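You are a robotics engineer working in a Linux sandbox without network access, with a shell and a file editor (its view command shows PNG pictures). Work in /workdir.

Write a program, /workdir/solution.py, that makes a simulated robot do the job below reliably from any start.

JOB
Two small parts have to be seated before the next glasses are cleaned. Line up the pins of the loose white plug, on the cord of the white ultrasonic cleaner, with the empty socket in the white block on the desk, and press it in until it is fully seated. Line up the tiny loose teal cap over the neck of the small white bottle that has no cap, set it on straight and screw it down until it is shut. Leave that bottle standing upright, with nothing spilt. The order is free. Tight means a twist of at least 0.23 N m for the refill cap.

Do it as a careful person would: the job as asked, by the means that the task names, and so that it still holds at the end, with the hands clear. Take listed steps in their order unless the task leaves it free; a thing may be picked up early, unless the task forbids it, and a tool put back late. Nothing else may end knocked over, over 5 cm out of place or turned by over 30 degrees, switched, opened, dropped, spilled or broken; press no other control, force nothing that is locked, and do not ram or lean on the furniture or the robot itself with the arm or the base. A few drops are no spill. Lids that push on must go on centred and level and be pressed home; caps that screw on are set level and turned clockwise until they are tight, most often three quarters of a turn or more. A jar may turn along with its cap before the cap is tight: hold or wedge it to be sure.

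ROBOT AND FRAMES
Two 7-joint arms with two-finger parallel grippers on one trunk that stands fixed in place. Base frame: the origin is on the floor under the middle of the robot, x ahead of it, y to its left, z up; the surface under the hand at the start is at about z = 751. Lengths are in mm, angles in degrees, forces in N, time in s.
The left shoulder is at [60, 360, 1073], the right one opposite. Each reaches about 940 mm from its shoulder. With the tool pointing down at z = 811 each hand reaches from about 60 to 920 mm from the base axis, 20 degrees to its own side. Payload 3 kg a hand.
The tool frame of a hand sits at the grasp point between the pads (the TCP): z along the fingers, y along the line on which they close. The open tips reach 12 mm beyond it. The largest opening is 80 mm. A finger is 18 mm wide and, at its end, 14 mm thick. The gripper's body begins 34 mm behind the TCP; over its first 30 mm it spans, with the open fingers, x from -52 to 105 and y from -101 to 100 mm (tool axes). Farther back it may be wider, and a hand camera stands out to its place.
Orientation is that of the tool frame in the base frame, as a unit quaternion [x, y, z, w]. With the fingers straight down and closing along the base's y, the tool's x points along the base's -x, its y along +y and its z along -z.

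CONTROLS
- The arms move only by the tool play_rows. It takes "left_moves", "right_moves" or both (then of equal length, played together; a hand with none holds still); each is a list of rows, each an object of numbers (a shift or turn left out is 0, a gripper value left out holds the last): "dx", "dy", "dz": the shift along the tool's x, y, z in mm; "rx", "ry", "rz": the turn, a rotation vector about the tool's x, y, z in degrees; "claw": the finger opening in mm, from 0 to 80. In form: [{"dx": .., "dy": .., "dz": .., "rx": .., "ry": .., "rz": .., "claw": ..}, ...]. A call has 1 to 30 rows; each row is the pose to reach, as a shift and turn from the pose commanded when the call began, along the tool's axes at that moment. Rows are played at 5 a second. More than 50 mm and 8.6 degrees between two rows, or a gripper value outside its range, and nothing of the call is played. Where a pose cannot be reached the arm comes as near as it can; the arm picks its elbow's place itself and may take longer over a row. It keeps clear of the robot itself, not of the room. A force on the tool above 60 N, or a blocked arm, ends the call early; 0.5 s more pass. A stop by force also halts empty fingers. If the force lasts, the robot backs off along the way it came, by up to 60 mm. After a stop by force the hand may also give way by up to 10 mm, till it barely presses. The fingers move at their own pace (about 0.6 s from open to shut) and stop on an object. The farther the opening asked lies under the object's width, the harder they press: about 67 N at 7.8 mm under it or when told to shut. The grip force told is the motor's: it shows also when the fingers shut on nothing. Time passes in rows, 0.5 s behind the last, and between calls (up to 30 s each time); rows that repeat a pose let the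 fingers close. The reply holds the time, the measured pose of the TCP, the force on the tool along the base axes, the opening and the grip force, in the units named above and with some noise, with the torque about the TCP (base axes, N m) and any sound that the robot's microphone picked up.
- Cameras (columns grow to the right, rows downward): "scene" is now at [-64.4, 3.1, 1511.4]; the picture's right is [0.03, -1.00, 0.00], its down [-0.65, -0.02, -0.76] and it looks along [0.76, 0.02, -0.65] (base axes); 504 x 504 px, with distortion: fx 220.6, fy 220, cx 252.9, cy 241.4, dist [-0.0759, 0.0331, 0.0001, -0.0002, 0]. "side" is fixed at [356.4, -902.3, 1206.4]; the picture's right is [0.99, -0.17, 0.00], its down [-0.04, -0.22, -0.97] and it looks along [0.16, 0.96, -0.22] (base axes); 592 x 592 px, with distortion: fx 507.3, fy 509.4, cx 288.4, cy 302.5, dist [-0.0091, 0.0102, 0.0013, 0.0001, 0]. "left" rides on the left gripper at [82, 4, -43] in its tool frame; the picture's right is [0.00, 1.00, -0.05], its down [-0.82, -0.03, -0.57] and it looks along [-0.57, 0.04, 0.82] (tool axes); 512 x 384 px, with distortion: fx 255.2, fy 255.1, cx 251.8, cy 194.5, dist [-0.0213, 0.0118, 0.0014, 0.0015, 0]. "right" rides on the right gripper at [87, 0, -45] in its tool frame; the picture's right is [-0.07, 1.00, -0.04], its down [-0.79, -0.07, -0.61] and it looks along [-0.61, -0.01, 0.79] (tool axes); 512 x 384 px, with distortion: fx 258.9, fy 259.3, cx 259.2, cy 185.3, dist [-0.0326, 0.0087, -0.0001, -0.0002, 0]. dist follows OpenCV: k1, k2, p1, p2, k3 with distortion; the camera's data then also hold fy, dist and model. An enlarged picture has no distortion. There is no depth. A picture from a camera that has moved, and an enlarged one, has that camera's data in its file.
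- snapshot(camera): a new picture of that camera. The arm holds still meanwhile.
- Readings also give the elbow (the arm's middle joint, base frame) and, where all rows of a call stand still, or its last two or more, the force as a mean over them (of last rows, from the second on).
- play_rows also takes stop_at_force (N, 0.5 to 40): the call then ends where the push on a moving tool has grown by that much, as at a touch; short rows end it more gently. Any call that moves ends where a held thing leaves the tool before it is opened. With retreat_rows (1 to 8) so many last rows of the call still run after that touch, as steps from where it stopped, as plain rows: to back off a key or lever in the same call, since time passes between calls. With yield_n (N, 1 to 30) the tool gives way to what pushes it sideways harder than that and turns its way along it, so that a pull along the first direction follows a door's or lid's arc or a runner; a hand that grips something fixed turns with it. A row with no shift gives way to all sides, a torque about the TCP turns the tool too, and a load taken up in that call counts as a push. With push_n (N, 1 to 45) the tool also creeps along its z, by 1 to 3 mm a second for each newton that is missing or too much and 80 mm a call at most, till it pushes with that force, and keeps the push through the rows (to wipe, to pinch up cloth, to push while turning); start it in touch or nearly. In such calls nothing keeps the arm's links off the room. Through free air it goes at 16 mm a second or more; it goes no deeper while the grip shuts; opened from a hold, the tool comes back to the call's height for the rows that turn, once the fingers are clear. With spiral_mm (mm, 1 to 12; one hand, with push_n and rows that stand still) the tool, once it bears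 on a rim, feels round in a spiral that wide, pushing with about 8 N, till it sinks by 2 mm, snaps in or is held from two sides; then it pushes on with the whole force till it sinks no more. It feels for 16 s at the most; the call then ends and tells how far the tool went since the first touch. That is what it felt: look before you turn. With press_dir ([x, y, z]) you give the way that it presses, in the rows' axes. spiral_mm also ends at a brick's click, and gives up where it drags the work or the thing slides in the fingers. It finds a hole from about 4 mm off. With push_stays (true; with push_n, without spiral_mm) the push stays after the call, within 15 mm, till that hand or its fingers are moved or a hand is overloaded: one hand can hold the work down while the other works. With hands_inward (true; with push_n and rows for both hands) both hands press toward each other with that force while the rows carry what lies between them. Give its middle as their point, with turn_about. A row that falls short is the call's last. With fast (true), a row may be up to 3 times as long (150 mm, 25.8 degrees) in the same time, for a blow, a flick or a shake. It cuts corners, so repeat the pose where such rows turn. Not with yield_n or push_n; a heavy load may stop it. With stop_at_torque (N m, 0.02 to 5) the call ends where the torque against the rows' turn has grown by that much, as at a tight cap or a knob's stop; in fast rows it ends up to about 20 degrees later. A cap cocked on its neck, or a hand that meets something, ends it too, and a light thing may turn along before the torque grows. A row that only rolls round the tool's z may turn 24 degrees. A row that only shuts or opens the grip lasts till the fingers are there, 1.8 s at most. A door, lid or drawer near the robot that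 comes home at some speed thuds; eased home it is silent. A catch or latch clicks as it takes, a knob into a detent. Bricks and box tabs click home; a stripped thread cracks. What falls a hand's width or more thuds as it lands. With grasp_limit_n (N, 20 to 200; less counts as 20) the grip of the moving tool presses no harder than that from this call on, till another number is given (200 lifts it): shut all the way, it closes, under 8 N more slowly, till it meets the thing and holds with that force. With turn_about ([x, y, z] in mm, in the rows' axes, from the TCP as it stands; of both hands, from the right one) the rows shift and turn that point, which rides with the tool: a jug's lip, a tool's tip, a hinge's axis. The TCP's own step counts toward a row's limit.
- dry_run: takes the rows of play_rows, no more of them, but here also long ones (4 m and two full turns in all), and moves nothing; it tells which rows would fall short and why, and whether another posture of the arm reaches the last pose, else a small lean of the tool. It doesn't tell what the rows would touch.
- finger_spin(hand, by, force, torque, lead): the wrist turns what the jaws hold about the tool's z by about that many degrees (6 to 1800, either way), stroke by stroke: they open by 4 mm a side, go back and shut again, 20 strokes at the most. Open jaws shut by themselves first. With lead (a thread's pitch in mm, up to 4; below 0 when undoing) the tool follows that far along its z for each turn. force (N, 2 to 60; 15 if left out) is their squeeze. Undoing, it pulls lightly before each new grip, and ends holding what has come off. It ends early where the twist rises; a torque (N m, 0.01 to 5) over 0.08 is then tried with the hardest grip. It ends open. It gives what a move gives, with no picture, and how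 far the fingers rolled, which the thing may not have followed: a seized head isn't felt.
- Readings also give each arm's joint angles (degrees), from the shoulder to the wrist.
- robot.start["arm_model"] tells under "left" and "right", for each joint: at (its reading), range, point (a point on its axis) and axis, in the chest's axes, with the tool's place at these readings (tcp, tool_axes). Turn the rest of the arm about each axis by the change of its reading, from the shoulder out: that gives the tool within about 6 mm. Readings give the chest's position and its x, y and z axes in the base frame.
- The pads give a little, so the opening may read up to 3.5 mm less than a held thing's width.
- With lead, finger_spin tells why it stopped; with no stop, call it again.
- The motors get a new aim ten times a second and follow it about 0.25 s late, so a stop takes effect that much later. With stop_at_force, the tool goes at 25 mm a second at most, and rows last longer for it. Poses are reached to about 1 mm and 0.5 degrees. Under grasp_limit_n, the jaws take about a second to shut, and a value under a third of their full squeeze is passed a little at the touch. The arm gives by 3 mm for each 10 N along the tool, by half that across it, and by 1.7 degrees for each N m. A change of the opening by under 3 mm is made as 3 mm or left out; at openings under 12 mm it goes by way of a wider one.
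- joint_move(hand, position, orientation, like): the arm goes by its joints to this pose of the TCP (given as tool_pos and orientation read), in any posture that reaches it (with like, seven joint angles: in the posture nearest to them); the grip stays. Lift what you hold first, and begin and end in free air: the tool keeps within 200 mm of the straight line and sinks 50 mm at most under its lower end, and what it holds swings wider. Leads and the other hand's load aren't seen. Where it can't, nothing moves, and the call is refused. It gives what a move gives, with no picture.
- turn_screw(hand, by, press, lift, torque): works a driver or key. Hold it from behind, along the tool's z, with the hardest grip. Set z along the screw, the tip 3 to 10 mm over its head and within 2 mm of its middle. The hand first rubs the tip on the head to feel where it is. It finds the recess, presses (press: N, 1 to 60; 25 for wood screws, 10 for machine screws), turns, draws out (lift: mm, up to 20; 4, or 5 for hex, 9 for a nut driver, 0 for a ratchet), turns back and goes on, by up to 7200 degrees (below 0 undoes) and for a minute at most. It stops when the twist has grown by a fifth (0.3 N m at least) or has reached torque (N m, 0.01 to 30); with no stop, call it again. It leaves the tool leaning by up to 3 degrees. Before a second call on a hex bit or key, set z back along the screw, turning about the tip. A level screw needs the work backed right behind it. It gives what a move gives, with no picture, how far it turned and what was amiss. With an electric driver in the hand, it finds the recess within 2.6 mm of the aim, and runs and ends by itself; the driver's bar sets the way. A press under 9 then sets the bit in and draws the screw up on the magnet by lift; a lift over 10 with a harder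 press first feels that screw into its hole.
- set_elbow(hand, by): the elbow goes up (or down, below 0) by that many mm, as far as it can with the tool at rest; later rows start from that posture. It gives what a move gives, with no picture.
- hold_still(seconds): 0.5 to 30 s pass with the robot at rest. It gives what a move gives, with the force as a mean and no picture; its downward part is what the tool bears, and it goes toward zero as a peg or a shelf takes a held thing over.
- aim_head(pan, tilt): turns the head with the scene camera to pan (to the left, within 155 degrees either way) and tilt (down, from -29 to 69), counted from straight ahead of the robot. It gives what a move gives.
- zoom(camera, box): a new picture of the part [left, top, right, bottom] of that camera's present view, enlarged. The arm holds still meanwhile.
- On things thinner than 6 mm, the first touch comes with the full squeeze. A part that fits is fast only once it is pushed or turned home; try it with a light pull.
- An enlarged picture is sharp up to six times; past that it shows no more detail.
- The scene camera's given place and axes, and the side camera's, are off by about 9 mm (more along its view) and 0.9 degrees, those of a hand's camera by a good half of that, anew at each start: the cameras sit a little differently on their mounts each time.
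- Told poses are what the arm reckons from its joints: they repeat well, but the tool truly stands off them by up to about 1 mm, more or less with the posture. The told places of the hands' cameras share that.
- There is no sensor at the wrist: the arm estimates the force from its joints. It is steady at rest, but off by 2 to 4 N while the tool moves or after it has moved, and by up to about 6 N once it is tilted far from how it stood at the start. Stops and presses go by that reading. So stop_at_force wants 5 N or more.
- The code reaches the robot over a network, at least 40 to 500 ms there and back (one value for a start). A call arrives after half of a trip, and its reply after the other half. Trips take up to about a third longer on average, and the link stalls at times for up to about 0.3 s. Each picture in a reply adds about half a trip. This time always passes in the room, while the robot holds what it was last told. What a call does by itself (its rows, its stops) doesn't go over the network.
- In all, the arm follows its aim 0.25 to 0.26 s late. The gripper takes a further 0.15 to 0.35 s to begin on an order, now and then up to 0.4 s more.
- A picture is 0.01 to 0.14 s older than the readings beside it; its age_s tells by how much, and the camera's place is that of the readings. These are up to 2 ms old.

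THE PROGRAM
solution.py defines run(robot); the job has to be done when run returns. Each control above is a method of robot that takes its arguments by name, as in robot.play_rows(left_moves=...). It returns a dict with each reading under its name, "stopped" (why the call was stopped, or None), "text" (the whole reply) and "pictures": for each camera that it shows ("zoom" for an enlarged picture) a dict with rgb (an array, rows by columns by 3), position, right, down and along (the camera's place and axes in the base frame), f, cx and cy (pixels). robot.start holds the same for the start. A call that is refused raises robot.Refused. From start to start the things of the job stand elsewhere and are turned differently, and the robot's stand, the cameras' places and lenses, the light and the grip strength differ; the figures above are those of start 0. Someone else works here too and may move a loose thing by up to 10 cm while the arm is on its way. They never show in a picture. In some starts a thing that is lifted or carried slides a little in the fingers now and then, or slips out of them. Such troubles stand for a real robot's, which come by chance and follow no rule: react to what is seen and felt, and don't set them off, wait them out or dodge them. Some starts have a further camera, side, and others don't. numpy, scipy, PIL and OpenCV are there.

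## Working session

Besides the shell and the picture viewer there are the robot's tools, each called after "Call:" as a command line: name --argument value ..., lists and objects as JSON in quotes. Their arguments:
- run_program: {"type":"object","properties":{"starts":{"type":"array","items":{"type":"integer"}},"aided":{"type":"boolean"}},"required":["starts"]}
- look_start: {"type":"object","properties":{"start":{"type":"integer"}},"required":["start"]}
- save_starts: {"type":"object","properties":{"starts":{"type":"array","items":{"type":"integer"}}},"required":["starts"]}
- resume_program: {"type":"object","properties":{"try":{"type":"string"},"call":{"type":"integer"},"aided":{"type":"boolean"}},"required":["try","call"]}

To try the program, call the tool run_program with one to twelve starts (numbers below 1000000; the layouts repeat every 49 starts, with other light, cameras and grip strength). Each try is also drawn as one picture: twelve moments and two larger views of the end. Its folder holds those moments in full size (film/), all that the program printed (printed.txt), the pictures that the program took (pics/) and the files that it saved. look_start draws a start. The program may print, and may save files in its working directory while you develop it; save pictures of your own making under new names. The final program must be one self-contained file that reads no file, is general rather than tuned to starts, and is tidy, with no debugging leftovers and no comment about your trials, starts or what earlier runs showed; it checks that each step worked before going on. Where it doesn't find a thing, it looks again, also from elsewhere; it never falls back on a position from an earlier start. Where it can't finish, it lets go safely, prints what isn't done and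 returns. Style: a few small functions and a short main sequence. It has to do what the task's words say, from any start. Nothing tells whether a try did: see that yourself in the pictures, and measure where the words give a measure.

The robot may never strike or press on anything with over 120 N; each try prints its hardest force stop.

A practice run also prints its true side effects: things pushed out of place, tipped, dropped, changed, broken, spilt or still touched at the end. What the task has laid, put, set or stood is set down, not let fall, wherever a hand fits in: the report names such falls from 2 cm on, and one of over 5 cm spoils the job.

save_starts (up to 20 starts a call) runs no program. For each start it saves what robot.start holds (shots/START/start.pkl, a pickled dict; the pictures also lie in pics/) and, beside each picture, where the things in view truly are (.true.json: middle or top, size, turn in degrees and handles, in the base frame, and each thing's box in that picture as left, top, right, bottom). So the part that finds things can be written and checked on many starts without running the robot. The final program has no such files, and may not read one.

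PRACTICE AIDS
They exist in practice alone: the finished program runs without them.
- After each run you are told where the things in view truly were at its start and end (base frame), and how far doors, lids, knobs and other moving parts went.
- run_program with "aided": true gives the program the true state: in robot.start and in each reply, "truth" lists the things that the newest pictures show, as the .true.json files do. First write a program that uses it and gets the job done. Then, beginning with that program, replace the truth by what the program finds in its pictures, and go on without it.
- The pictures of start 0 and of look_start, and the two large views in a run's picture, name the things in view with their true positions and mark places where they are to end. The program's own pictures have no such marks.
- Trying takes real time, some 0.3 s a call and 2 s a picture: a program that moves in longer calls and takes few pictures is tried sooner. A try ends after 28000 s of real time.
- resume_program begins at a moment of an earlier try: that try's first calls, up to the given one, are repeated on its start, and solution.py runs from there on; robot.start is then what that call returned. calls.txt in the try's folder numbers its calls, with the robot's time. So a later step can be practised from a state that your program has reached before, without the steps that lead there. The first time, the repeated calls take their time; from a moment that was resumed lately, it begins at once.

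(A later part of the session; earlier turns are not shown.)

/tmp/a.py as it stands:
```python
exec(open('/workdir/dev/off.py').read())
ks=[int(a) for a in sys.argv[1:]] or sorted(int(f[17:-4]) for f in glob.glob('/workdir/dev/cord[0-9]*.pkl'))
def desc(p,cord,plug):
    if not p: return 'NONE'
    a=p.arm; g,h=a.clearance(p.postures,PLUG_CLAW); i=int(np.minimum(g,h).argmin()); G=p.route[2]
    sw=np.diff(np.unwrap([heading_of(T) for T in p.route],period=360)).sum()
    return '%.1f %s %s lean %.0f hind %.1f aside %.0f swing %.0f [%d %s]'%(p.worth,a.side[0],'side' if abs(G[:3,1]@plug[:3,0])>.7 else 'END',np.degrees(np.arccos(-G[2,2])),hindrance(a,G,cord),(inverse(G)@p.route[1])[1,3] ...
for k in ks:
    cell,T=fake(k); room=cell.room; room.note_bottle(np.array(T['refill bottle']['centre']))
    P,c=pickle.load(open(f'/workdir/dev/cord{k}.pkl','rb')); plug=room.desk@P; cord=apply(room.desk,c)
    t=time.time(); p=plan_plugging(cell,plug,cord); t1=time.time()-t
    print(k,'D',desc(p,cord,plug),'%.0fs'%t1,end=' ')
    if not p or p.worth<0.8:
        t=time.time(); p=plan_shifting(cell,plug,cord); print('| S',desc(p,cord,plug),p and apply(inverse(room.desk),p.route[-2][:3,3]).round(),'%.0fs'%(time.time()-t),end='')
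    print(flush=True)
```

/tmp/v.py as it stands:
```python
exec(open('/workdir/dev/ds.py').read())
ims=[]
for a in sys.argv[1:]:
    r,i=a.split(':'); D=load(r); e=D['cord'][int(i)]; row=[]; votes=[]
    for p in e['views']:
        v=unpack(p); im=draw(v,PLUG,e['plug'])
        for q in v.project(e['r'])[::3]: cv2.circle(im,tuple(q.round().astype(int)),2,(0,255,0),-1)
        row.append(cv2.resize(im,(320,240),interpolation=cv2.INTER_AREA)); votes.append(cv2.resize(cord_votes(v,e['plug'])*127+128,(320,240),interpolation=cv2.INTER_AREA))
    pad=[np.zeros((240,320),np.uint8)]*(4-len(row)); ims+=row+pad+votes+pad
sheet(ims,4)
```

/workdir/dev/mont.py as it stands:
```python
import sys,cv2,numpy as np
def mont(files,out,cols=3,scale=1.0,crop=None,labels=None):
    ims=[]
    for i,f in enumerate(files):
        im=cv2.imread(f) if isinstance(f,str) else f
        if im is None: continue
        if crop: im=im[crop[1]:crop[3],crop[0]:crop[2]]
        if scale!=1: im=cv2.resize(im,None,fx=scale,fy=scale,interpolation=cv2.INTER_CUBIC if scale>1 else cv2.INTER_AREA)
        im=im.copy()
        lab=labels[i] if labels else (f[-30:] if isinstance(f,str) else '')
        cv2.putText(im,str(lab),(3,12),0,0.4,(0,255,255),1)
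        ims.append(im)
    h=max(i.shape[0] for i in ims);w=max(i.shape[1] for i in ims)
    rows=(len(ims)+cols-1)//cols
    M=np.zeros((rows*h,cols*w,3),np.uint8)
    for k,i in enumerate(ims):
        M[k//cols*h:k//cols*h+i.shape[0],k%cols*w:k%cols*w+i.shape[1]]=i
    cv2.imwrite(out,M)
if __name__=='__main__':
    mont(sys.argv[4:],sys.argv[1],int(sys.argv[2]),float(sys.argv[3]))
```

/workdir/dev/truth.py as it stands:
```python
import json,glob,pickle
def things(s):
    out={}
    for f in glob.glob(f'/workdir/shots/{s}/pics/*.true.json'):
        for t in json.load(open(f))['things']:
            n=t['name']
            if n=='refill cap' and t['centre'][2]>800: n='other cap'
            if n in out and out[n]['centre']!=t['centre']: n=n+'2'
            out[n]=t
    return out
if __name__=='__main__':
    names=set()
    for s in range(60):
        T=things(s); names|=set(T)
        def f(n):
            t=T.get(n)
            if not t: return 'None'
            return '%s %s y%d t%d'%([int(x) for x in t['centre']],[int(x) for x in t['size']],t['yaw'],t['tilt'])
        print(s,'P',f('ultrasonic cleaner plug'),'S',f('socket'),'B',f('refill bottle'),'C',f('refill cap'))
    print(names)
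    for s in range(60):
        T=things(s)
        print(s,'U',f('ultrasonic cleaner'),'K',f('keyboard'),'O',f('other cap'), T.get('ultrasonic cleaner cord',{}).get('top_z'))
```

```bash
cd /workdir && ls dev && cat dev/aid.py dev/t9.py dev/t3.py dev/mk.sh dev/mkr.sh dev/tidy.sh dev/pa.sh dev/ed.py
```

```text
a.py
aid.py
allc.py
base0.py
base1.py
cord0.pkl
cord1.pkl
cord13.pkl
cord17.pkl
cord18.pkl
cord20.pkl
cord22.pkl
cord23.pkl
cord28.pkl
cord3.pkl
cord32.pkl
cord33.pkl
cord34.pkl
cord35.pkl
cord36.pkl
cord37.pkl
cord38.pkl
cord39.pkl
cord4.pkl
cord40.pkl
cord42.pkl
cord43.pkl
cord44.pkl
cord45.pkl
cord46.pkl
cord48.pkl
cord8.pkl
cord9.pkl
cords.py
ds.py
ed.py
ih.py
kin0.py
last.py
layout.py
mk.sh
mkr.sh
mont.py
off.py
ov.py
pa.sh
pic.py
pics.py
pinch.py
plot.py
rod.py
rod2.py
rod3.py
rod4.py
rod5.py
rod6.py
rod8.py
s2.sh
s3.py
s4.py
sp.py
sum.py
t1.py
t10.py
t11.py
t12.py
t2.py
t3.py
t4.py
t5.py
t6.py
t7.py
t8.py
t9.py
t_cap.py
t_help.py
t_hook.py
t_plug.py
t_two.py
tc.py
tidy.sh
tops.py
truth.py
v.py
w.py
x_lib.py
import pickle, time, traceback
np.set_printoptions(precision=2,suppress=True,linewidth=220)
LOG=open('log.txt','w'); CALLS=open('long.txt','w'); DATA={}; CELL=[]; DEPTH=[0]
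def log(*a):
    print(*a,file=LOG,flush=True); print(*a,file=CALLS,flush=True)
def tr(cell=None): return {k:v[-1] for k,v in DATA.get('truth',{}).items()}
def brief(x):
    if isinstance(x,Fit): return 'Fit(%.2f %s)'%(x.share,brief(x.place))
    if isinstance(x,Plan): return 'Plan(%.2f %s %s %s)'%(x.worth,x.arm.side,x.postures[0].round(),brief(x.route[-1]))
    if isinstance(x,np.ndarray) and x.shape==(4,4): return '%s z%s h%.0f'%(x[:3,3].round(1),x[:3,2].round(2),heading_of(x))
    if isinstance(x,np.ndarray) and x.size>12: return 'arr%s'%(x.shape,)
    if isinstance(x,tuple): return ' | '.join(map(brief,x))
    if isinstance(x,float): return '%.2f'%x
    return str(x)
def show(arm,tag,names=()):
    o=arm.cell.state;T=tr();h=arm.side
    log(tag,o['time'],o[h+'_tool_pos'],'F',o[h+'_wrist_force'],'gap',o[h+'_finger_gap'],*[(T[n]['centre'],T[n]['yaw'],T[n]['tilt']) for n in names if n in T])
def pack(v): return dict(rgb=cv2.imencode('.png',v.raw)[1],position=v.pose[:3,3],right=v.pose[:3,0],down=v.pose[:3,1],along=v.pose[:3,2],f=v.focal,cx=v.middle[0],cy=v.middle[1])
def dump(): pickle.dump(DATA,open('data.pkl','wb'))
class Spy:
    def __init__(s,r): s.r=r; s.start=r.start; s.Refused=r.Refused; s.note(r.start); s.n=0
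    def note(s,o):
        for t in o.get('truth',[]):
            if t['name']=='refill cap' and t['centre'][1]>380 and t['centre'][2]>800: continue
            DATA.setdefault('truth',{}).setdefault(t['name'],[]).append(t)
        return o
    def __getattr__(s,n):
        def call(**k):
            s.n+=1
            try: o=s.note(getattr(s.r,n)(**k))
            except s.Refused as e:
                log('REFUSED',s.n,n,e,np.round(k.get('like',0)),np.round(k.get('position',0)),'from',CELL and 'hand' in k and CELL[0].state[k['hand']+'_joint angles']); raise
            h=k.get('hand') or ('left' if 'left_moves' in k else 'right' if 'right_moves' in k else None)
            if h:
                extra=[l[:200] for l in o['text'].split('\n') if not l.startswith(('left_','right_','chest','head','time','right joints','left joints','stops so far'))]
                line=('   #%d'%s.n,n[:5],h[0],o['time'],o[h+'_tool_pos'],'F',o[h+'_wrist_force'],'Tz',o['left_ft_torque'][2],o['right_ft_torque'][2],'gap',o[h+'_finger_gap'],o[h+'_grasp_force'],np.round(o[h+'_joint angles']),{a:b for a,b in k.items() if a in('push_n','stop_at_force','spiral_mm')} or '',extra or '')
                (log if (extra and n=='play_rows' and 'stop_at_force' not in k) or (o['stopped'] and n!='play_rows') else lambda *a:print(*a,file=CALLS,flush=True))(*line)
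            else: print('   #%d'%s.n,n,k.get('camera',''),file=CALLS)
            return o
        return call
_vi=View.__init__
def _v(s,p,*a): _vi(s,p,*a); s.raw=np.asarray(p['rgb'],np.uint8)
View.__init__=_v
_ci=Cell.__init__
def _c(s,r): _ci(s,Spy(r)); CELL[:]=[s]
Cell.__init__=_c
def trace(name,note=None,owner=None):
    f=getattr(owner,name) if owner else globals().get(name)
    if f is None: return
    def g(*a,**k):
        t=time.process_time()
        try: r=f(*a,**k)
        except Failed as e: log('#%d'%CELL[0].robot.n,name,'FAILED',e); raise
        log('#%d'%CELL[0].robot.n,name,brief(r) if r is not None else '',(note(r,*a,**k) or '') if note else '','(%.0fs)'%(time.process_time()-t) if time.process_time()-t>5 else ''); return r
    g.__name__=name
    setattr(owner,name,g) if owner else globals().__setitem__(name,g)
def store(tag,**k): DATA.setdefault(tag,[]).append(k)
def _sv(r,cell):
    DATA['desk']=cell.room.desk; DATA['corr']=cell.corrections
    return 'socket %s yaw %.1f '%(cell.room.at(11,0,80).round(1),turn_of(cell.room.desk)[2]-90)+' '.join(str(np.r_[c[:3,3],turn_of(c)].round(1)) for c in cell.corrections.values())+' n=%d'%calibrate.n
trace('survey',_sv)
trace('measure',lambda r,c,s,f,**k:('cap' if s is CAP else 'bottle')+' '+getattr(c,'side','scene'))
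trace('fit_plug',lambda r,room,v,c:store('fit_plug',views=[pack(x) for x in v],middle=c,r=tuple(fit_plug.last)) or 'share %.2f n%d sc %.0f'%(fit_plug.last.share,len(v),getattr(trace_cord,'score',0)))
trace('spot_plug',lambda r,room,v:store('cord' if len(v)>3 else 'cord0',views=[pack(x) for x in v],place=r,boxes=dict(room.boxes),score=trace_cord.score))
trace('find_plug',lambda r,cell:DATA['cord'][-1].update(plug=r[0],r=r[1]))
trace('hook',lambda r,arm,held,mouth,h,t:'held %s turn %d depth %.1f'%(brief(held),t,(arm.tool@held)[2,3]-mouth[2]))
trace('stroke',lambda r,arm,*a:'%s gap %s F %s'%(arm.tool[:3,3].round(1),a[1],arm.other.read('wrist_force')))
for n in ('set_cap','plan_screwing','screw_cap'): trace(n)
def attempt(f,*a):
    try: f(*a); return True
    except Failed as e: log('failed',e)
    except Exception: log(traceback.format_exc())
    finally: dump()
trace('fit_cap',lambda r,v,m:store('fit_cap',views=[pack(x) for x in v],middle=m,r=tuple(r),truth=tr().get('refill cap')) or 'hollow %.2f'%fit_cap.hollow)
def _pd(p,cell,plug,cord,*a):
    if not p: return 'NONE'
    G=p.route[2]; sw=np.diff(np.unwrap([heading_of(T) for T in p.route],period=360)).sum()
    w=38; PLAY=14; up=len(p.route)>8 and (p.route[-1]@inverse(G)@plug)[2,1]<0; g=inverse(plug)@G
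    return '{%s%s l%.0f r%.0f h%.1f a%.0f w%.0f}'%('SLV' if w<20 else 'side' if abs(G[:3,1]@plug[:3,0])>.7 else 'END','^'*int(up)+'H'*int(p.route[5][2,3]>950),np.degrees(np.arccos(-G[2,2])),np.degrees(np.arctan2(-g[0,2],-g[2,2])),hindrance(p.arm,G,cord,w+PLAY),(inverse(G)@p.route[1])[1,3],sw)
trace('plan_plugging',_pd); trace('plan_shifting',_pd); trace('plan_stretching',_pd)
for n in ('rearrange_cap','plan_dragging','shift_plug','drag_plug','insert_plug','press_plug','socket_is_empty','find_bottle'): trace(n)
PN=['ultrasonic cleaner plug']
def resumed(robot,desk,corr):
    class R:
        start=dict(robot.start); Refused=robot.Refused
        def __getattr__(s,n): return getattr(robot,n)
    R.start['pictures']={}
    for c in ('scene','left','right'):
        o=robot.snapshot(camera=c); p=dict(R.start['pictures'],**o['pictures']); R.start.update(o); R.start['pictures']=p
    cell=Cell(R()); DATA['desk']=cell.room.desk=np.array(desk); DATA['corr']={k:np.array(v) for k,v in corr.items()}; cell.corrections={k:np.array(v) for k,v in corr.items()}
    return cell
def finish(cell):
    if cell.room.desk is not None: cell.view(cell.room.at(-200,180,40),380)
    U=DATA.get('truth',{}).get('ultrasonic cleaner')
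    if U: log('CLEANER moved',np.subtract(U[-1]['centre'],U[0]['centre']))
    log('END',cell.state['time']); dump()
    cell.do('aim_head',pan=120,tilt=0)
@contextlib.contextmanager
def watch(cell,plan,side=112,slope=25):
    """debug: the left camera watches every move of the right arm"""
    L=cell.left; rest=L.rest; mv=Arm.move
    def m(s,*a,**k):
        r=mv(s,*a,**k)
        if s is cell.right and length((s.tool-DATA.get('wl',0))[:3,3])>21:
            DATA['wl']=s.tool
            v=L.view((s.tool[:3,3]*3+cell.room.at(*CORD_OUTLET))/4,150); store('watch',view=pack(v),n=cell.robot.n); U=DATA['truth']['ultrasonic cleaner']
            log('   watch',cell.robot.n,apply(inverse(cell.room.desk),s.tool[:3,3]).round(),np.subtract(U[-1]['centre'],U[0]['centre']))
        return r
    if plan.arm is cell.right and L.aim(cell.room.at(-130,100,60),side,slope,560): L.rest=L.tool; Arm.move=m
    try: yield
    finally: Arm.move=mv; L.rest=rest
_run=run
def run(robot):
    attempt(_run,robot); cell=CELL[0]
    if cell.room.desk is not None: cell.view(cell.room.at(-400,200,40),380)
    T=tr()
    if T: log('NOTE CAP',np.subtract(T['refill cap']['centre'],T['refill bottle']['centre']),'PLUG',np.subtract(T[PN[0]]['centre'],T['socket']['centre']))
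    finish(cell)
def run(robot):
    cell=Cell(robot)
    attempt(lambda: persist(survey,cell,2) and persist(plug_in,cell,6))
    attempt(cell.park); finish(cell)
#!/bin/bash
# mk.sh test-file [src parts...]
cd /workdir; t=$1; cat src/[a-y]_*.py dev/aid.py $t > solution.py
#!/bin/bash
# mkr.sh test-file run-folder [index of the plug state]
cd /workdir; dev/mk.sh $1
python - $2 ${3:-0} >> solution.py <<'PY'
import sys,pickle
D=pickle.load(open(f'/workdir/runs/{sys.argv[1]}/data.pkl','rb'))
print('DESK=',D['desk'].tolist()); print('CORR=',{k:v.tolist() for k,v in D['corr'].items()})
if 'cord' in D:
    e=D['cord'][int(sys.argv[2])]; print('BOTTLE0=',[[float(x) for x in p] for p in e['boxes']['bottle']])
    if 'plug' in e: print('PLUG0=np.array(',e['plug'].tolist(),')'); print('CORD0=np.array(',e['r'].round(1).tolist(),')')
PY
#!/bin/bash
cd /workdir; cat src/[a-y]_*.py | grep -v '# DEBUG' > solution.py; python -m pyflakes solution.py 2>/dev/null; wc -l solution.py
#!/bin/bash
export OMP_NUM_THREADS=1 OPENBLAS_NUM_THREADS=1; cd /workdir; n=$(( ($#+1)/2 ))
python dev/a.py "${@:1:$n}" > /tmp/o1 2>&1 & [ $# -gt 1 ] && python dev/a.py "${@:$((n+1))}" > /tmp/o2 2>&1; wait; cat /tmp/o1; [ $# -gt 1 ] && cat /tmp/o2
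import re
def sub(f,a,b):
    f='/workdir/src/'+f if '/' not in f else f
    s=open(f).read(); assert s.count(a)==1,(f,a,s.count(a)); open(f,'w').write(s.replace(a,b))
def func(f,name,new):
    f='/workdir/src/'+f if '/' not in f else f
    s=open(f).read(); i=s.index('def %s('%name); m=re.compile(r'\n\n\n(?=\S)|\n*\Z').search(s,i); open(f,'w').write(s[:i]+new.strip('\n')+s[m.start():])

def drop(f,name):
    f='/workdir/src/'+f; s=open(f).read(); i=s.index('def %s('%name); m=re.compile(r'\n\n\n(?=\S)').search(s,i); open(f,'w').write(s[:i]+s[m.end():])
```

```bash
cd /workdir && cat dev/s3.py dev/v.py dev/ds.py; cat dev/pa*.py 2>/dev/null | head -80; python3 dev/s3.py 071_start307 | cut -c1-220 | head -120
```

```text
# s3.py RUN...: one line per plug move, and top views of each state
exec(open('/workdir/dev/ds.py').read())
import re
ims=[]; N=8
def top(P,c):
    im=np.full((230,200,3),40,np.uint8); im[-1]=im[:,-1]=128
    px=lambda p:np.c_[(320-p[:,1])/2,(80-p[:,0])/2].astype(np.int32)
    for n in ('cleaner','block','glasses','shelf'): cv2.rectangle(im,*map(tuple,px(np.array(Room().boxes[n]))),(90,90,90))
    for j,part in sorted(enumerate(PLUG),key=lambda a:apply(P,a[1])[:,2].mean()): cv2.fillConvexPoly(im,cv2.convexHull(px(apply(P,part))),(255,255,255) if j<2 else (200,100,255))
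    for i in np.argsort(c[:,2]): cv2.circle(im,tuple(px(c)[i]),1,cv2.applyColorMap(np.uint8([[min(255,max(0,c[i,2]*2+30))]]),cv2.COLORMAP_JET)[0,0].tolist(),-1)
    return im
for r in runs(*sys.argv[1:]):
    D=load(r); out=r+':'; L=open(f'/workdir/runs/{r}/long.txt').read().split('\n'); gap=''
    for l in L:
        m=re.search(r' gap ([\d.]+) ',l)
        if m: gap=m[1]
        for pat,fmt in ((r'#(\d+) fit_plug .*z\[.* (\S+) *\].*share (\S+)','\n  #{} z{} fit {}'),(r'plan_(pl|sh|st|d)\w+ Plan\((\S+) (\w)',' {}({}{})'),(r'plan_.*(\{.*\})','{}'),(r'heard: (snap|thud)',' *{}*'),(r'in hand (\S+)',' h{}'),(r'confirm plug (\S+)',' c{}'),(r'TROUBLE \S+ (.{0,24})',' !{} g'+gap),(r'(shift|drag|insert|press)_plug  ',' {}'),(r'^  (touch|spiral|in) ([-\d.]+) ',' {}{}'),(r'CLEANER moved (.*)','\n  cleaner {}'),(r'^(Traceback|REFUSED)',' {}'),(r'^NOTE (.*)',' {}')):
            m=re.search(pat,l)
            if m: out+=fmt.format(*m.groups())
        m=re.search(r'unwinding (\S+)\.\d+ off (\S+) score (\S+)',l)
        if m and ' turn ' not in out.split('\n')[-1]: out+=' turn {} off {} sc {}'.format(*m.groups())
    print(out)
    row=[label(top(inverse(D['desk'])@e['plug'],apply(inverse(D['desk']),e['r'])),r[9:]+':%d'%i) for i,e in enumerate(D.get('cord',[])) if 'plug' in e][:N]
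    ims+=row+[np.zeros((2,2),np.uint8)]*0
sheet(ims,N)
# v.py RUN:idx ... near views of the plug with the traced cord
exec(open('/workdir/dev/ds.py').read())
ims=[]
for a in sys.argv[1:]:
    r,i=a.split(':'); D=load(runs(r)[0]); e=[e for e in D['cord'] if 'plug' in e][int(i)]
    for p in ([e['views'][0]]+e['views'][-4:]):
        v=unpack(p); mid=(e['plug'][:3,3]*2+apply(D['desk'],CORD_OUTLET))/3; im=bgr(v); im=np.clip(im*(230/np.percentile(im,99)),0,255).astype(np.uint8)
        for q in v.project(e['r'])[::3]: cv2.circle(im,tuple((q*8).round().astype(int)),5,(0,0,255),-1,cv2.LINE_AA,3)
        k=int(140*v.scale(mid)); ims.append(label(cv2.resize(cv2.getRectSubPix(im,(2*k,2*k),tuple(v.project(mid).round())),(300,300),interpolation=cv2.INTER_CUBIC),a[-6:]+' %.0f'%e['score']))
sheet(ims,5)
exec(open('/workdir/dev/off.py').read())
from mont import mont
def load(run): return pickle.load(open(f'/workdir/runs/{run}/data.pkl','rb'))
def bgr(v): return np.ascontiguousarray(np.clip(v.rgb if isinstance(v,View) else v['rgb'],0,255).astype(np.uint8)[...,::-1])
def calib(D):
    v=View(D['scene_socket'][0]); px=find_holes(v,831); P=v.on_level(px,831); sights=[('scene',v,px)]
    for cam,tag in (('left','left_socket'),('right','socket')):
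        for p in D[tag]:
            v=View(p); sights.append((cam,v,find_holes(v,831)))
    return calibrate(sights,pose(P.mean(0)-[0,0,80]))
def draw(v,shape,place,half=None):
    im=bgr(v); im=np.clip(im*(200/np.percentile(im,98)),0,255).astype(np.uint8)
    for p in outline(shape,place,v)[1]: cv2.circle(im,tuple((p*8).round().astype(int)),6,(0,0,255),-1,cv2.LINE_AA,3)
    if half:
        c=v.project(place[:3,3]); r=int(half*v.scale(place[:3,3])); im=cv2.resize(cv2.getRectSubPix(im,(2*r,2*r),tuple(c.round())),(300,300),interpolation=cv2.INTER_CUBIC)
    return im
def unpack(p): return View(dict(p,rgb=cv2.imdecode(p['rgb'],1)))
def runs(*pats): return [os.path.basename(d) for p in pats for d in sorted(glob.glob('/workdir/runs/%s*'%p))]
def sheet(ims,cols,out='/tmp/m.png'):
    h=max(i.shape[0] for i in ims); w=max(i.shape[1] for i in ims); rows=-(-len(ims)//cols); M=np.zeros((rows*h,cols*w,3),np.uint8)
    for k,i in enumerate(ims):
        if i.ndim==2: i=np.dstack([np.clip(i,0,255).astype(np.uint8)]*3)
        M[k//cols*h:k//cols*h+i.shape[0],k%cols*w:k%cols*w+i.shape[1]]=i
    cv2.imwrite(out,M)
def label(im,t): cv2.putText(im,t,(3,14),0,0.45,(0,255,255),1,cv2.LINE_AA); return im
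071_start307:
  #86 z0.89 fit 0.94 pl(-5.22r){side^ l27 r5 h1.4 a8 w118} st(2.43r){side l7 r-2 h0.9 a-0 w142} c0.97 c0.83 !what the hand carried sl g58.3
  #156 z0.36 fit 0.93 st(1.27r){END l15 r-84 h0.0 a0 w121} c0.93 c0.92 shift
  #227 z0.34 fit 0.93 sh(-0.07r){END l46 r-24 h0.1 a0 w-10} c0.95 c0.97 !what the hand carried sl g58.0 !the plug was not found g58.0 !the plug was not found g58.0
  #374 z0.33 fit 0.97 sh(0.27r){END l47 r-24 h0.1 a0 w2} c0.91 c0.95 shift
  #445 z0.35 fit 0.95 sh(-0.03r){END l22 r-48 h0.0 a0 w10} c0.97 c0.92 shift
  #515 z0.38 fit 0.96 sh(-0.29r){END l16 r-84 h0.0 a-0 w-26} c0.96 c0.96 !what the hand carried sl g58.3
  #584 z0.35 fit 0.96 sh(-0.41r){END l10 r-60 h0.0 a0 w-2} c0.95 c0.95 shift
  #656 z0.39 fit 0.94 sh(0.13r){END l29 r-96 h0.0 a-0 w-2} c0.97 c0.97 shift
  #726 z0.39 fit 0.96 sh(-0.64r){END l18 r-84 h0.0 a0 w-2} c0.97 c0.93 shift
  #798 z0.4 fit 0.95 sh(-0.29r){END l7 r-72 h0.0 a0 w-2} c0.95 c0.92 shift !the plug could not be la g58.0
  #874 z0.41 fit 0.95 sh(-0.31l){END l19 r-84 h0.0 a0 w-26} c0.97 c0.98 shift
  #945 z0.39 fit 0.93 st(2.25r){END l8 r-60 h0.0 a0 w40} c0.95 c0.94 shift
  #1019 z0.33 fit 0.92 sh(-0.60r){END l46 r-24 h0.0 a0 w-10} c0.95 c0.97 !what the hand carried sl g58.3
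  #1085 z0.35 fit 0.97 sh(0.16r){END l21 r-48 h0.1 a0 w-10} c0.99 c0.98 shift
  #1153 z0.35 fit 0.94 sh(0.39r){END l22 r-48 h0.1 a0 w10} c0.96 c0.92 shift
  #1224 z0.4 fit 0.91 sh(0.10r){END l18 r-84 h0.0 a0 w-2} c0.97 c0.96 shift
  #1299 z0.42 fit 0.95 sh(0.53r){END l19 r-84 h0.0 a0 w-2} c0.97 c0.96 shift !the plug could not be la g57.6
  #1375 z0.42 fit 0.95 sh(0.68r){END l19 r-84 h0.0 a-0 w-14} c0.97 c0.96 shift
  #1442 z0.4 fit 0.95 sh(0.17r){END l8 r-60 h0.0 a0 w-2} c0.95 c0.96 shift
  #1511 z0.44 fit 0.94 sh(0.20r){END l11 r-72 h0.0 a0 w-2} c0.92 c0.91 shift
  #1582 z0.45 fit 0.95 sh(0.19r){END l16 r-48 h0.0 a0 w14} c0.94 c0.9 shift !the plug could not be la g58.0
  #1659 z0.47 fit 0.93 sh(0.36r){END l16 r-48 h0.0 a0 w2} c0.91 c0.8 shift
  #1734 z0.45 fit 0.90 sh(-0.06l){END l8 r-60 h0.0 a0 w2} c0.89 c0.85 shift
  #1808 z0.43 fit 0.92 st(0.86r){END^ l21 r-84 h0.0 a0 w48} c0.92 c0.82 shift
  #1884 z0.33 fit 0.97 sh(-0.55r){END l25 r-96 h0.0 a0 w-13} c0.98 c0.98 !what the hand carried sl g58.3
  #1955 z0.36 fit 0.95 sh(0.50r){END l21 r-48 h0.0 a0 w2} c0.98 c0.98 shift
  #2030 z0.42 fit 0.93 sh(0.22r){END l41 r-24 h0.1 a0 w-10} c0.88 c0.9 !what the hand carried sl g58.3
  #2097 z0.37 fit 0.95 sh(0.12r){END l16 r-84 h0.0 a0 w-2} c0.97 c0.95 shift
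  #2164 z0.38 fit 0.95 sh(-0.14r){END l20 r-48 h0.0 a0 w-2} c0.95 c0.94 shift
  #2232 z0.39 fit 0.97 sh(0.02r){END l19 r-48 h0.0 a0 w-14} c0.96 c0.96 shift
  #2301 z0.4 fit 0.95 sh(0.17r){END l18 r-84 h0.0 a-0 w10} c0.95 c0.94 shift !the plug could not be la g57.6 CAP [ 0.  0. 47.] PLUG [-206.  130.  -59.]
  cleaner [0. 0. 0.]
```

View /tmp/m.png

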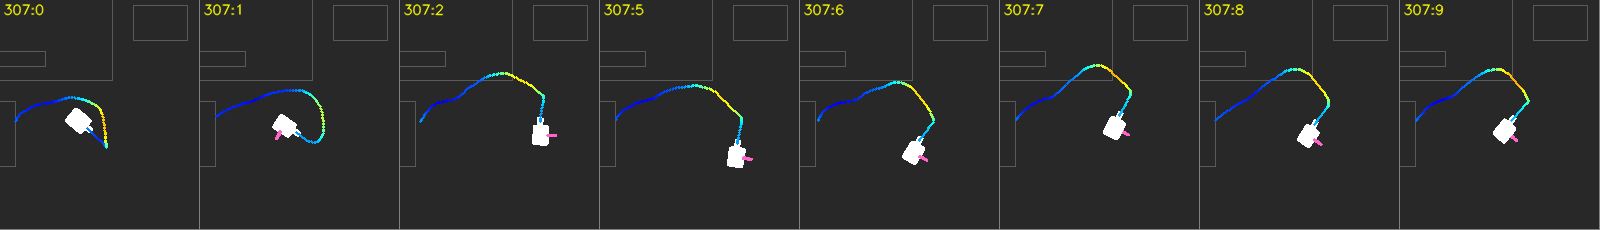

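```bash
cd /workdir && cp /tmp/m.png /tmp/m0.png; python3 dev/v.py 071_start307:0 071_start307:1 071_start307:2 071_start307:5; cp /tmp/m.png /tmp/m1.png; cat dev/rod8.py; cat dev/a.py; cat dev/t11.py dev/t12.py
```

```text
exec(open('/workdir/dev/rod3.py').read())
for k in ks:
    cell,plug,cord=state(k); I=inverse(cell.room.desk); P=I@plug; n0=bearing(P[:3,1]); r0=np.degrees(np.arctan2(-P[2,0],P[2,2])); print(k,'nose %.0f roll %.0f'%(n0,r0),P[:2,3].round())
    for turn,spot,roll in itertools.product((200,290,-200,-290),((-190,150),(-190,30)),(0.4,-0.5)):
        rod=Soft(P,apply(I,cord),28); pk=0
        for s in (*np.linspace(0,1,7),*np.linspace(1,0.2,5)[1:]):
            F,_=rod.go(shifted(rest(*spot,n0+turn*s,0)@pose(turn=(0,r0*roll,0)),25*UP),20); pk=max(pk,length(F))
        v=np.r_[spot,turn*.2].astype(float)
        for it in range(30):
            F,w=rod.go(rest(v[0],v[1],n0+v[2]),30); v+=np.clip(np.r_[F[:2]*60,w[1]*1.2],-8,8)
            if length(np.r_[F[:2]/.13,w[1]/4])<1: break
        print('  turn %d %s r%.1f pull %.1f -> %s turn %.0f r%.1f p%.0f'%(turn,spot,roll,pk,v[:2].round(),v[2],w[0],w[2]),flush=True)
# a.py K | RUN:idx ... offline planner
exec(open('/workdir/dev/ds.py').read())
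src=open('/workdir/dev/aid.py').read(); exec(src[src.index('def _pd'):src.index("trace('plan_plugging'")])
ks=sys.argv[1:] or sorted((f[17:-4] for f in glob.glob('/workdir/dev/cord[0-9]*.pkl')),key=int)
def desc(p,cord,plug):
    if not p: return 'NONE'
    a=p.arm; g,h=a.clearance(p.postures,44); i=int(np.minimum(g,h).argmin())
    return '%.1f %s %s [%d %s]'%(p.worth,a.side[0],_pd(p,0,plug,cord),i,why(a,p.postures[i],44,1))
def state(k):
    if ':' in k:
        r,i=k.split(':'); D=load(r); e=[e for e in D['cord'] if 'plug' in e][int(i)]; cell,T=fake(int(r.split('start')[1])%49)
        cell.room.desk=D['desk']; cell.room.boxes['bottle']=e['boxes']['bottle']; return cell,e['plug'],e['r']
    cell,T=fake(int(k)); room=cell.room; room.note_bottle(np.array(T['refill bottle']['centre']))
    P,c=pickle.load(open(f'/workdir/dev/cord{k}.pkl','rb')); return cell,room.desk@P,apply(room.desk,c)
if __name__=='__main__':
  for k in ks:
    cell,plug,cord=state(k); room=cell.room
    t=time.time(); p=plan_plugging(cell,plug,cord); t1=time.time()-t
    out='%s roll %.0f D %s %.0fs'%(k,np.degrees(np.arctan2(-plug[2,0],plug[2,2])),desc(p,cord,plug),t1)
    if (not p or p.worth<0) and os.environ.get('S'):
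        if os.environ['S']=='1': t=time.time(); p=plan_shifting(cell,plug,cord); out+=' | S %s %s %.0fs'%(desc(p,cord,plug),p and apply(inverse(room.desk),p.route[-2][:3,3]).round(),time.time()-t)
        if is_curled(room,plug,cord): t=time.time(); out+=' | U %s %.0fs'%(desc(plan_stretching(cell,plug,cord),cord,plug),time.time()-t)
    print(out,flush=True)
def pinches(cell, plug, cord):
    """Ways to take the cord just behind the plug, with nothing else between the fingers, and their merits."""
    for k, heading, lean in itertools.product(range(9, 22, 3), range(0, 360, 12), range(-48, 49, 8)):
        grasp = tool_pose(np.maximum(cord[k], (-np.inf, -np.inf, cell.room.desk[2, 3] + 18)), heading, lean)
        x, y, z = apply(inverse(grasp), np.r_[cord[k + 12:], apply(plug, np.concatenate(PLUG))]).T
        skew = unit(cord[k + 2] - cord[k - 2]) @ grasp[:3, 1]
        if abs(skew) < 0.3 and not ((abs(x) < 12) & (abs(y) < 32) & (z < 14)).any():
            yield grasp, k, -hindrance(cell.left, grasp, cord, 30) - abs(skew) * 3 - k / 15


def plan_pinching(cell, plug, cord):
    """A plan for the left hand that takes the cord behind the plug and turns the plug out of its coil, or None."""
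    room, routes, merits = cell.room, [], []
    turn = max(unwindings(room, plug, cord, beside)[0][0] for beside in (-15, 15))
    rest = pose(turn=(bearing(plug[:3, 1]) - 90) * UP) @ pose(turn=(15, 0, 0))
    for grasp, k, merit in pinches(cell, plug, cord):
        upright = rest @ inverse(plug) @ grasp
        merit += 3 * min(0.2, upright[:3, 2] @ rest[:3, 1]) - upright[:3, 0] @ rest[:3, 1]
        for spot, amount in itertools.product(((-200, 95, 0), (-235, 100, 0), (-170, 90, 0)), (150, 180, 210)):
            shares = np.linspace(0, 1, 4)
            places = np.linspace(grasp[:3, 3] + 10 * UP, room.at(*spot) + (upright[2, 3] + 38) * UP, 4)
            tilts = pose(turn=turn_of(np.array(between(grasp, upright, shares))))
            routes.append([grasp @ pose(-75 * UP), grasp, *pose(places, np.outer(shares * amount * np.sign(turn), UP)) @ tilts])
            routes[-1].append(routes[-1][-1] @ pose(-75 * UP))
            merits.append(merit + elbow_room(room, spot) + amount / 100)
    return routes and cell.left.choose(routes, 30, merits, margin=20, least=3)
def run(robot):
    cell=resumed(robot,DESK,CORR); cell.room.boxes['bottle']=BOTTLE0
    def go():
        p=plan_pinching(cell,PLUG0,CORD0); log(brief(p))
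        _,arm,route,_=begin([p]); arm.grip(30); arm.approach(route[1]); arm.take(6.5,30); arm.carry(route[2:-1])
        P=route[-2]@inverse(route[1])@PLUG0; R=cell.right; near=[]
        for side,slope in ((270,45),(225,35),(310,50),(270,75)):
            if R.aim(P[:3,3],side,slope,300): store('watch',view=pack(R.view(P[:3,3],130)),n=cell.robot.n); near.append(R.view(P[:3,3],70))
        trace_cord.score=0; s,Q=fit_plug(cell.room,near,P[:3,3]); d=inverse(P)@Q; print(s,d[:3,3],turn_of(d),tr()[PN[0]],apply(P,(0,0,-9.5)))
    attempt(go); finish(cell)
def plan_exp(cell, plug, cord, back, angles, over):
    room=cell.room; routes, merits = [], []
    for way, held, merit in reaches(cell, end_grasps(plug), plug, cord):
        side=np.sign(apply(inverse(plug) @ way[1], -20 * UP)[0])
        for angle in angles:
          place=about(apply(plug,(0,-back,0)),-side*angle*UP)@plug
          for pitch in (26,0):
            rest=pose(place[:3,3],(bearing(place[:3,1])-90)*UP)@pose(turn=(pitch,0,0))
            rest=shifted(rest,-(apply(rest, np.concatenate(PLUG))[:, 2].min() - room.desk[2, 3] - 1)*UP)
            put = rest @ inverse(held); spot=(inverse(room.desk)@rest)[:3,3]
            for swing,ease in list(swings(room,way[2],-side*over))[:27:3]:
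              mid=between(swing[-1],shifted(put,30*UP),[.5])[0]
              routes.append([*way, shifted(way[2], 15 * UP), *swing, mid, shifted(put, 15 * UP), put, put @ pose(-75 * UP)])
              merits.append(merit + ease - abs(angle-angles[0])/20 - (26-pitch)/20 + elbow_room(room,spot) - max(0, cell.room.desk[2, 3] + 17 - put[2, 3]))
    return best_plan(arm.choose(routes, PLUG_CLAW, merits, margin=20, least=3) for arm in cell.arms)
trace('plan_exp',_pd)
def run(robot):
    cell=Cell(robot)
    def go():
        survey(cell); find_bottle(cell)
        for k in range(2):
            plug,cord=find_plug(cell); cell.right.park()
            p=plan_plugging(cell,plug,cord)
            if (p and p.worth>0) or k==1: break
            attempt(lambda: shift_plug(sure(plan_exp(cell,plug,cord,50,(135,115,155),240)),plug))
    attempt(go); finish(cell)
```

View /tmp/m1.png

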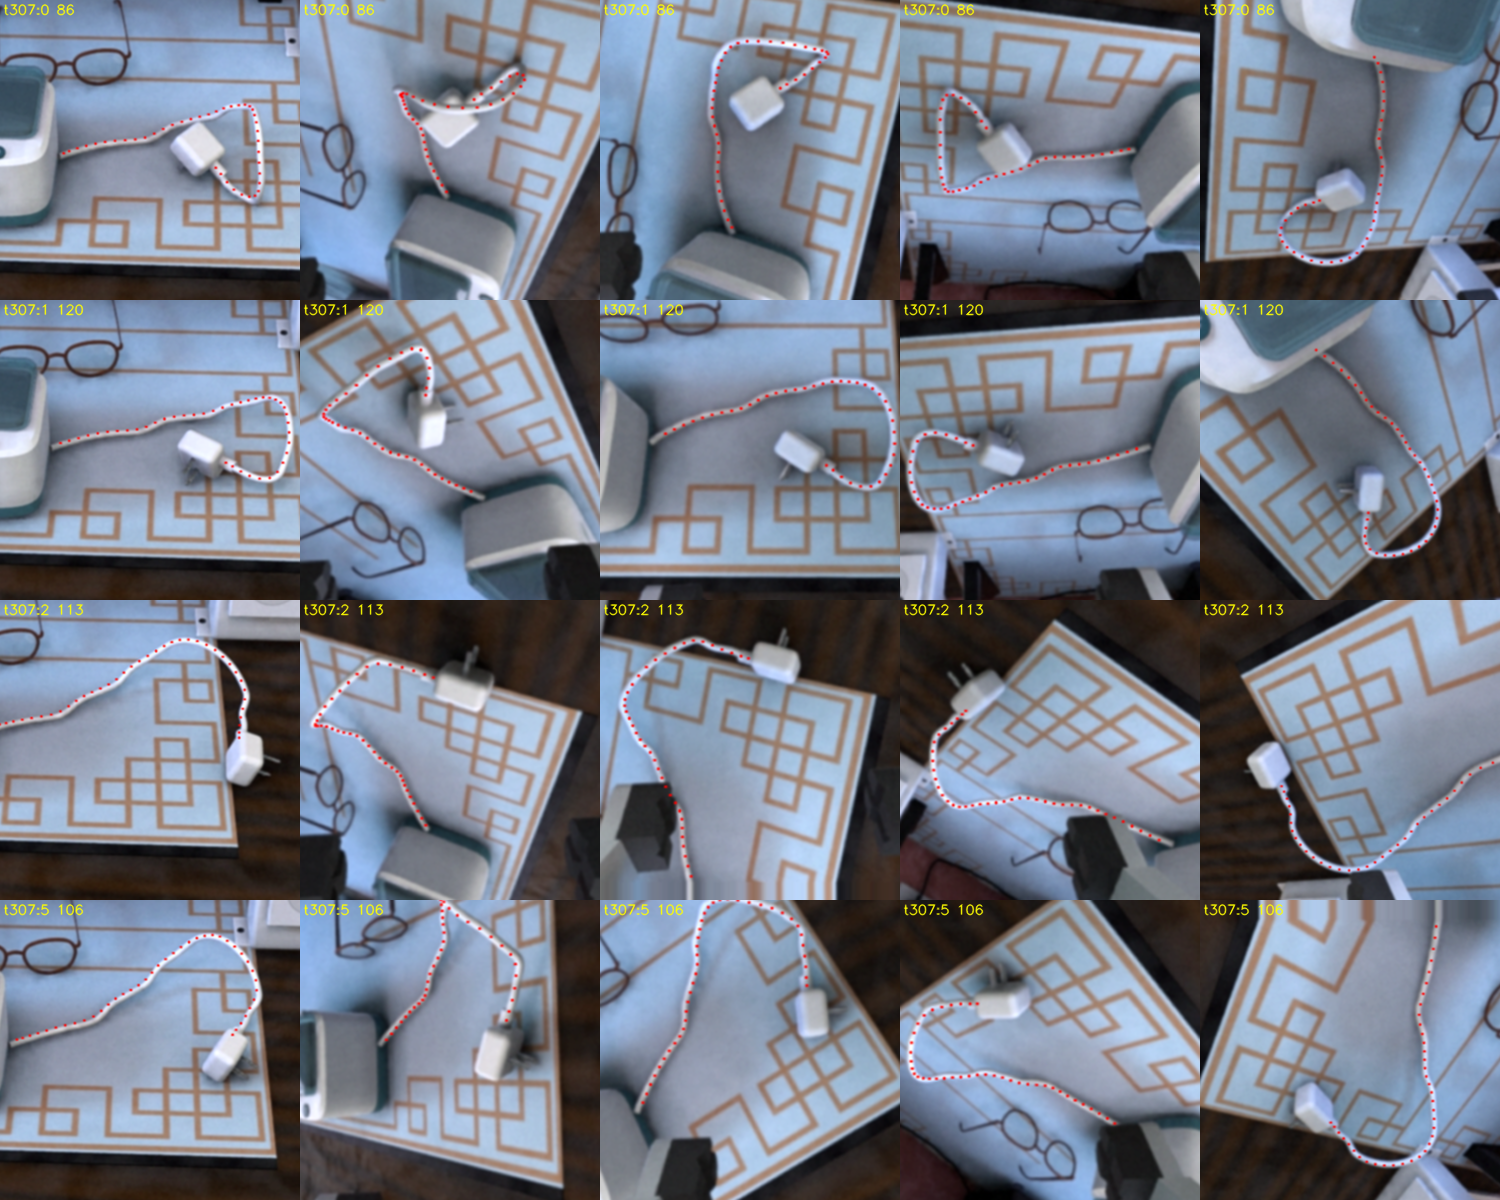

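```bash
cd /workdir && grep -n "^#2[2-4][0-9]\|#22[5-9]\|#23[0-5]" runs/071_start307/long.txt | cut -c1-200 | head -30; sed -n 225,236p runs/071_start307/calls.txt | cut -c1-150; cat dev/rod3.py; cat dev/off.py | head -60
```

```text
252:   #225 joint r 330.6 [672.7, -82.0, 963.5] F [0.8, -0.7, 1.1] Tz -0.01 -0.09 gap 57.6 0.1 [ 27.  40.   1.  73. -12.  85.  62.]  
253:   #226 zoom right
254:   #227 zoom right
255:#227 spot_plug [ 713.46 -183.56  772.39]  
256:#227 fit_plug [ 708.6 -181.5  761.7] z[0.09 0.94 0.34] h-96 share 0.93 n4 sc 113 
257:#227 find_plug [ 708.6 -181.5  761.7] z[0.09 0.94 0.34] h-96 | arr(120, 3)  (15s)
258:   #228 joint r 344.8 [664.5, -197.1, 1059.9] F [0.3, 0.1, 1.9] Tz 0.0 0.09 gap 57.6 0.1 [ 18.  23.   0.  87. -11.  84.  45.]  
259:   #229 joint r 346.2 [612.4, -315.0, 1138.6] F [0.1, 2.0, 0.4] Tz -0.22 -0.06 gap 57.6 0.1 [ 11.   5.  -3. 101.  -9.  84.  27.]  
260:   #230 joint r 347.6 [520.4, -414.7, 1188.2] F [-0.6, 1.0, 2.0] Tz -0.01 -0.07 gap 57.6 0.0 [  6. -15.  -9. 116.  -8.  83.   9.]  
261:   #231 joint r 349.8 [400.1, -479.8, 1200.1] F [-0.6, 0.5, 0.5] Tz -0.06 -0.04 gap 57.6 0.0 [ -6. -37. -10. 134.  -6.  83. -13.]  
262:#231 plan_plugging  NONE 
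263:#231 plan_shifting Plan(-0.07 right [ 43.  66. -23.  53. -16.  90. -52.] [ 680.8 -225.6  840. ] z[-0.22  0.48 -0.85] h-106) {END l46 r-24 h0.1 a0 w-10} 
264:   #232 joint r 353.2 [469.1, -376.4, 1147.7] F [1.9, 1.7, 1.5] Tz 0.02 -0.09 gap 57.6 0.0 [ 14. -18. -12. 124.  -9.  88. -16.]  
265:   #233 joint r 354.6 [530.5, -292.1, 1096.4] F [1.2, 0.0, 1.2] Tz 0.02 -0.13 gap 57.6 0.1 [ 32.   7. -18. 106. -14. 100. -24.]  
266:   #234 joint r 356.2 [578.0, -186.7, 1039.4] F [1.2, -0.3, 1.9] Tz -0.04 -0.05 gap 57.6 0.0 [ 43.  30. -19.  86. -19. 108. -34.]  
267:   #235 joint r 357.5 [617.2, -103.1, 937.7] F [0.2, -1.2, 3.2] Tz -0.05 -0.06 gap 57.6 0.0 [ 45.  50. -16.  68. -21. 106. -44.]  
2517:#2200 shift_plug   
2535:#2217 spot_plug [ 688.89 -118.26  771.77]  
2551:#2232 spot_plug [ 690.46 -119.66  772.96]  
2552:#2232 fit_plug [ 689.6 -114.4  764.9] z[0.5  0.78 0.39] h-124 share 0.97 n4 sc 110 (5s)
2553:#2232 find_plug [ 689.6 -114.4  764.9] z[0.5  0.78 0.39] h-124 | arr(120, 3)  (16s)
2559:#2237 plan_plugging  NONE 
2560:#2237 plan_shifting Plan(0.02 right [ 25.  47.   1.  74. -13.  74. -24.] [ 638.6 -142.6  848.9] z[ 0.13  0.38 -0.92] h-138) {END l19 r-48 h0.0 a0 w-14} 
2574:   #2250 play_ r 3339.2 [687.4, -111.8, 810.3] F [-0.2, 2.1, 1.5] Tz -0.04 0.09 gap 51.8 0.1 [ 24.  50.   0.  81. -14.  65. -23.]  
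2575:   #2251 play_ r 3340.3 [685.9, -112.6, 811.2] F [0.9, 1.6, 3.4] Tz -0.03 0.12 gap 51.8 0.0 [ 24.  49.   0.  81. -14.  65. -23.]  
2576:   #2252 play_ r 3341.4 [687.3, -112.7, 809.6] F [0.7, 2.3, 1.2] Tz -0.03 0.13 gap 51.8 0.0 [ 24.  50.   0.  80. -14.  66. -24.]  
2577:   #2253 play_ r 3342.6 [687.4, -111.5, 810.6] F [0.1, 0.8, 1.9] Tz -0.03 0.04 gap 51.8 0.0 [ 24.  50.   0.  80. -14.  66. -23.]  
2578:   #2254 zoom right
2580:   #2255 play_ r 3344.8 [681.6, -122.4, 780.7] F [0.8, 1.6, 1.9] Tz -0.04 0.12 gap 51.8 0.1 [ 24.  51.   0.  83. -15.  62. -23.] {'stop_at_force': 12} 
2581:   #2256 play_ r 3345.6 [681.9, -121.1, 780.6] F [0.6, 1.1, 1.2] Tz -0.03 0.14 gap 51.8 0.1 [ 24.  51.   0.  83. -15.  62. -23.]  
225 330.6 s joint_move
226 330.7 s zoom
227 330.8 s zoom
228 344.8 s joint_move
229 346.2 s joint_move
230 347.6 s joint_move
231 349.8 s joint_move
232 353.2 s joint_move
233 354.6 s joint_move
234 356.2 s joint_move
235 357.5 s joint_move
236 358.7 s joint_move
import os,re; os.environ['LIB']='1'
exec(open('/workdir/dev/rod.py').read())
def wrench(T,F,M):
    foot=apply(T,(0,0,-31)); Mf=M+np.cross(T[:3,3]-foot,F); yh=unit(T[:3,1]*(1,1,0)); return Mf@yh,Mf[2],Mf@np.cross(yh,UP)
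class Soft(Rod):
    def __init__(s,P,c,lim): Rod.__init__(s,P,c); s.lim=np.radians(lim); s.x=np.zeros(3*s.N); s.T=P
    def go(s,T,step=12):
        d=inverse(s.T)@T; n=int(max(length(d[:3,3]),length(turn_of(d)))/step)+1
        for U in between(s.T,T,np.arange(1,n+1)/n):
            s.x,F,M,E=s.solve(s.x,U); X=s.x.reshape(-1,3); m=length(X)[:,None]; s.peak=np.degrees(m.max())
            if m.max()>s.lim:
                pl=X*np.maximum(0,1-s.lim/(m+1e-9)); nn,R,p=s.fk(pl.ravel()); A=Rotation.from_rotvec(pl).as_matrix()
                for i in range(1,s.N): A[i]=A[i-1]@A[i]
                s.n=np.r_[s.n[:1],nn[0]]; s.d=np.diff(s.n,axis=0); s.P=pose(p[0],turn_of(R[0])); s.x=np.einsum('ijk,ik->ij',A,X-pl).ravel()
        s.T=T; return F,wrench(T,F,M)
if os.environ.get('FIT'):
  for r in ks:
    cell,plug,cord=state(r+':0'); I=inverse(cell.room.desk); _,Q,q=state(r+':1'); Q=I@Q; q=apply(I,q); way=[]
    for l in open(f'/workdir/runs/{r}/long.txt'):
        if 'shift_plug' in l: break
        m=re.search(r'play_ (\w) \S+ (\[.*?\]).* gap (\S+) \S+ \[(.*?)\]',l)
        if m and 33<float(m[3])<42:
            arm=cell.left if m[1]=='l' else cell.right; T=arm.kin.chain(np.array(m[4].split(),float)[None])[0,6]@arm.kin.tool; T[:3,3]=eval(m[2]); way.append(T)
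    way=[I@T@inverse(way[0])@plug for T in way]
    for lim in (12,16,20,25,30,90):
        rod=Soft(I@plug,apply(I,cord),lim); pk=0
        for T in way: w0=rod.go(T); pk=max(pk,rod.peak)
        F,w=rod.go(Q); print(r,lim,'peak %.0f'%pk,'put',w0[0][:2].round(2),np.round(w0[1],1),'seen',F[:2].round(2),np.round(w,1),'err %.0f'%cdist(rod.fk(rod.x)[0][0],q).min(1).mean(),flush=True)
import sys,glob,pickle,os,time
sys.path.insert(0,'/workdir/dev')
from truth import things
exec(''.join(open(f).read() for f in sorted(glob.glob('/workdir/src/[a-y]_*.py'))))
np.set_printoptions(precision=2,suppress=True,linewidth=220)
class Fake:
    def __init__(s,k): s.start=pickle.load(open(f'/workdir/shots/{k}/start.pkl','rb'))
def fake(k):
    cell=Cell(Fake(k)); T=things(k); S=T['socket']
    cell.room.desk=pose(S['centre'],(0,0,S['yaw']+90))@pose((-11,0,-80))
    for a in (cell.left,cell.right):
        Q,ok=a.kin.solve(a.read('joint angles')[None],a.rest[None]); setq(a,Q[0])
    return cell,T
def setq(a,q):
    T=a.kin.chain(np.array(q,float)[None])[0,6]@a.kin.tool; s=a.cell.state
    s[a.side+'_joint angles']=q; s[a.side+'_tool_pos']=T[:3,3]; s[a.side+'_orientation']=Rotation.from_matrix(T[:3,:3]).as_quat()
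def why(a,q,claw,n=3):
    c,r=a.kin.spheres(q[None],claw); c=c[:,:-3]; r=r[:-3]; L=apply(inverse(a.cell.room.desk),c[0]); o=[]
    g=L[:,2]-r; o.append((g.min().round(),'floor',int(g.argmin())))
    for name,(lo,hi) in a.cell.room.boxes.items():
        g=length(L-np.clip(L,lo,hi))-r; o.append((g.min().round(),name,int(g.argmin())))
    return ' '.join('%s#%d:%d'%(b,c,a) for a,b,c in sorted(o)[:n])
RAISED=(0,13,17,20,22,27,28,32,33,37,43,44,47)
def guess_plug(k,T):
    t=T['ultrasonic cleaner plug']; tilt=t['tilt']*(-1 if k in RAISED else 1)
    return pose(t['centre'],t['yaw']*UP)@pose(turn=(tilt,0,0))@pose(9.5*UP)
```

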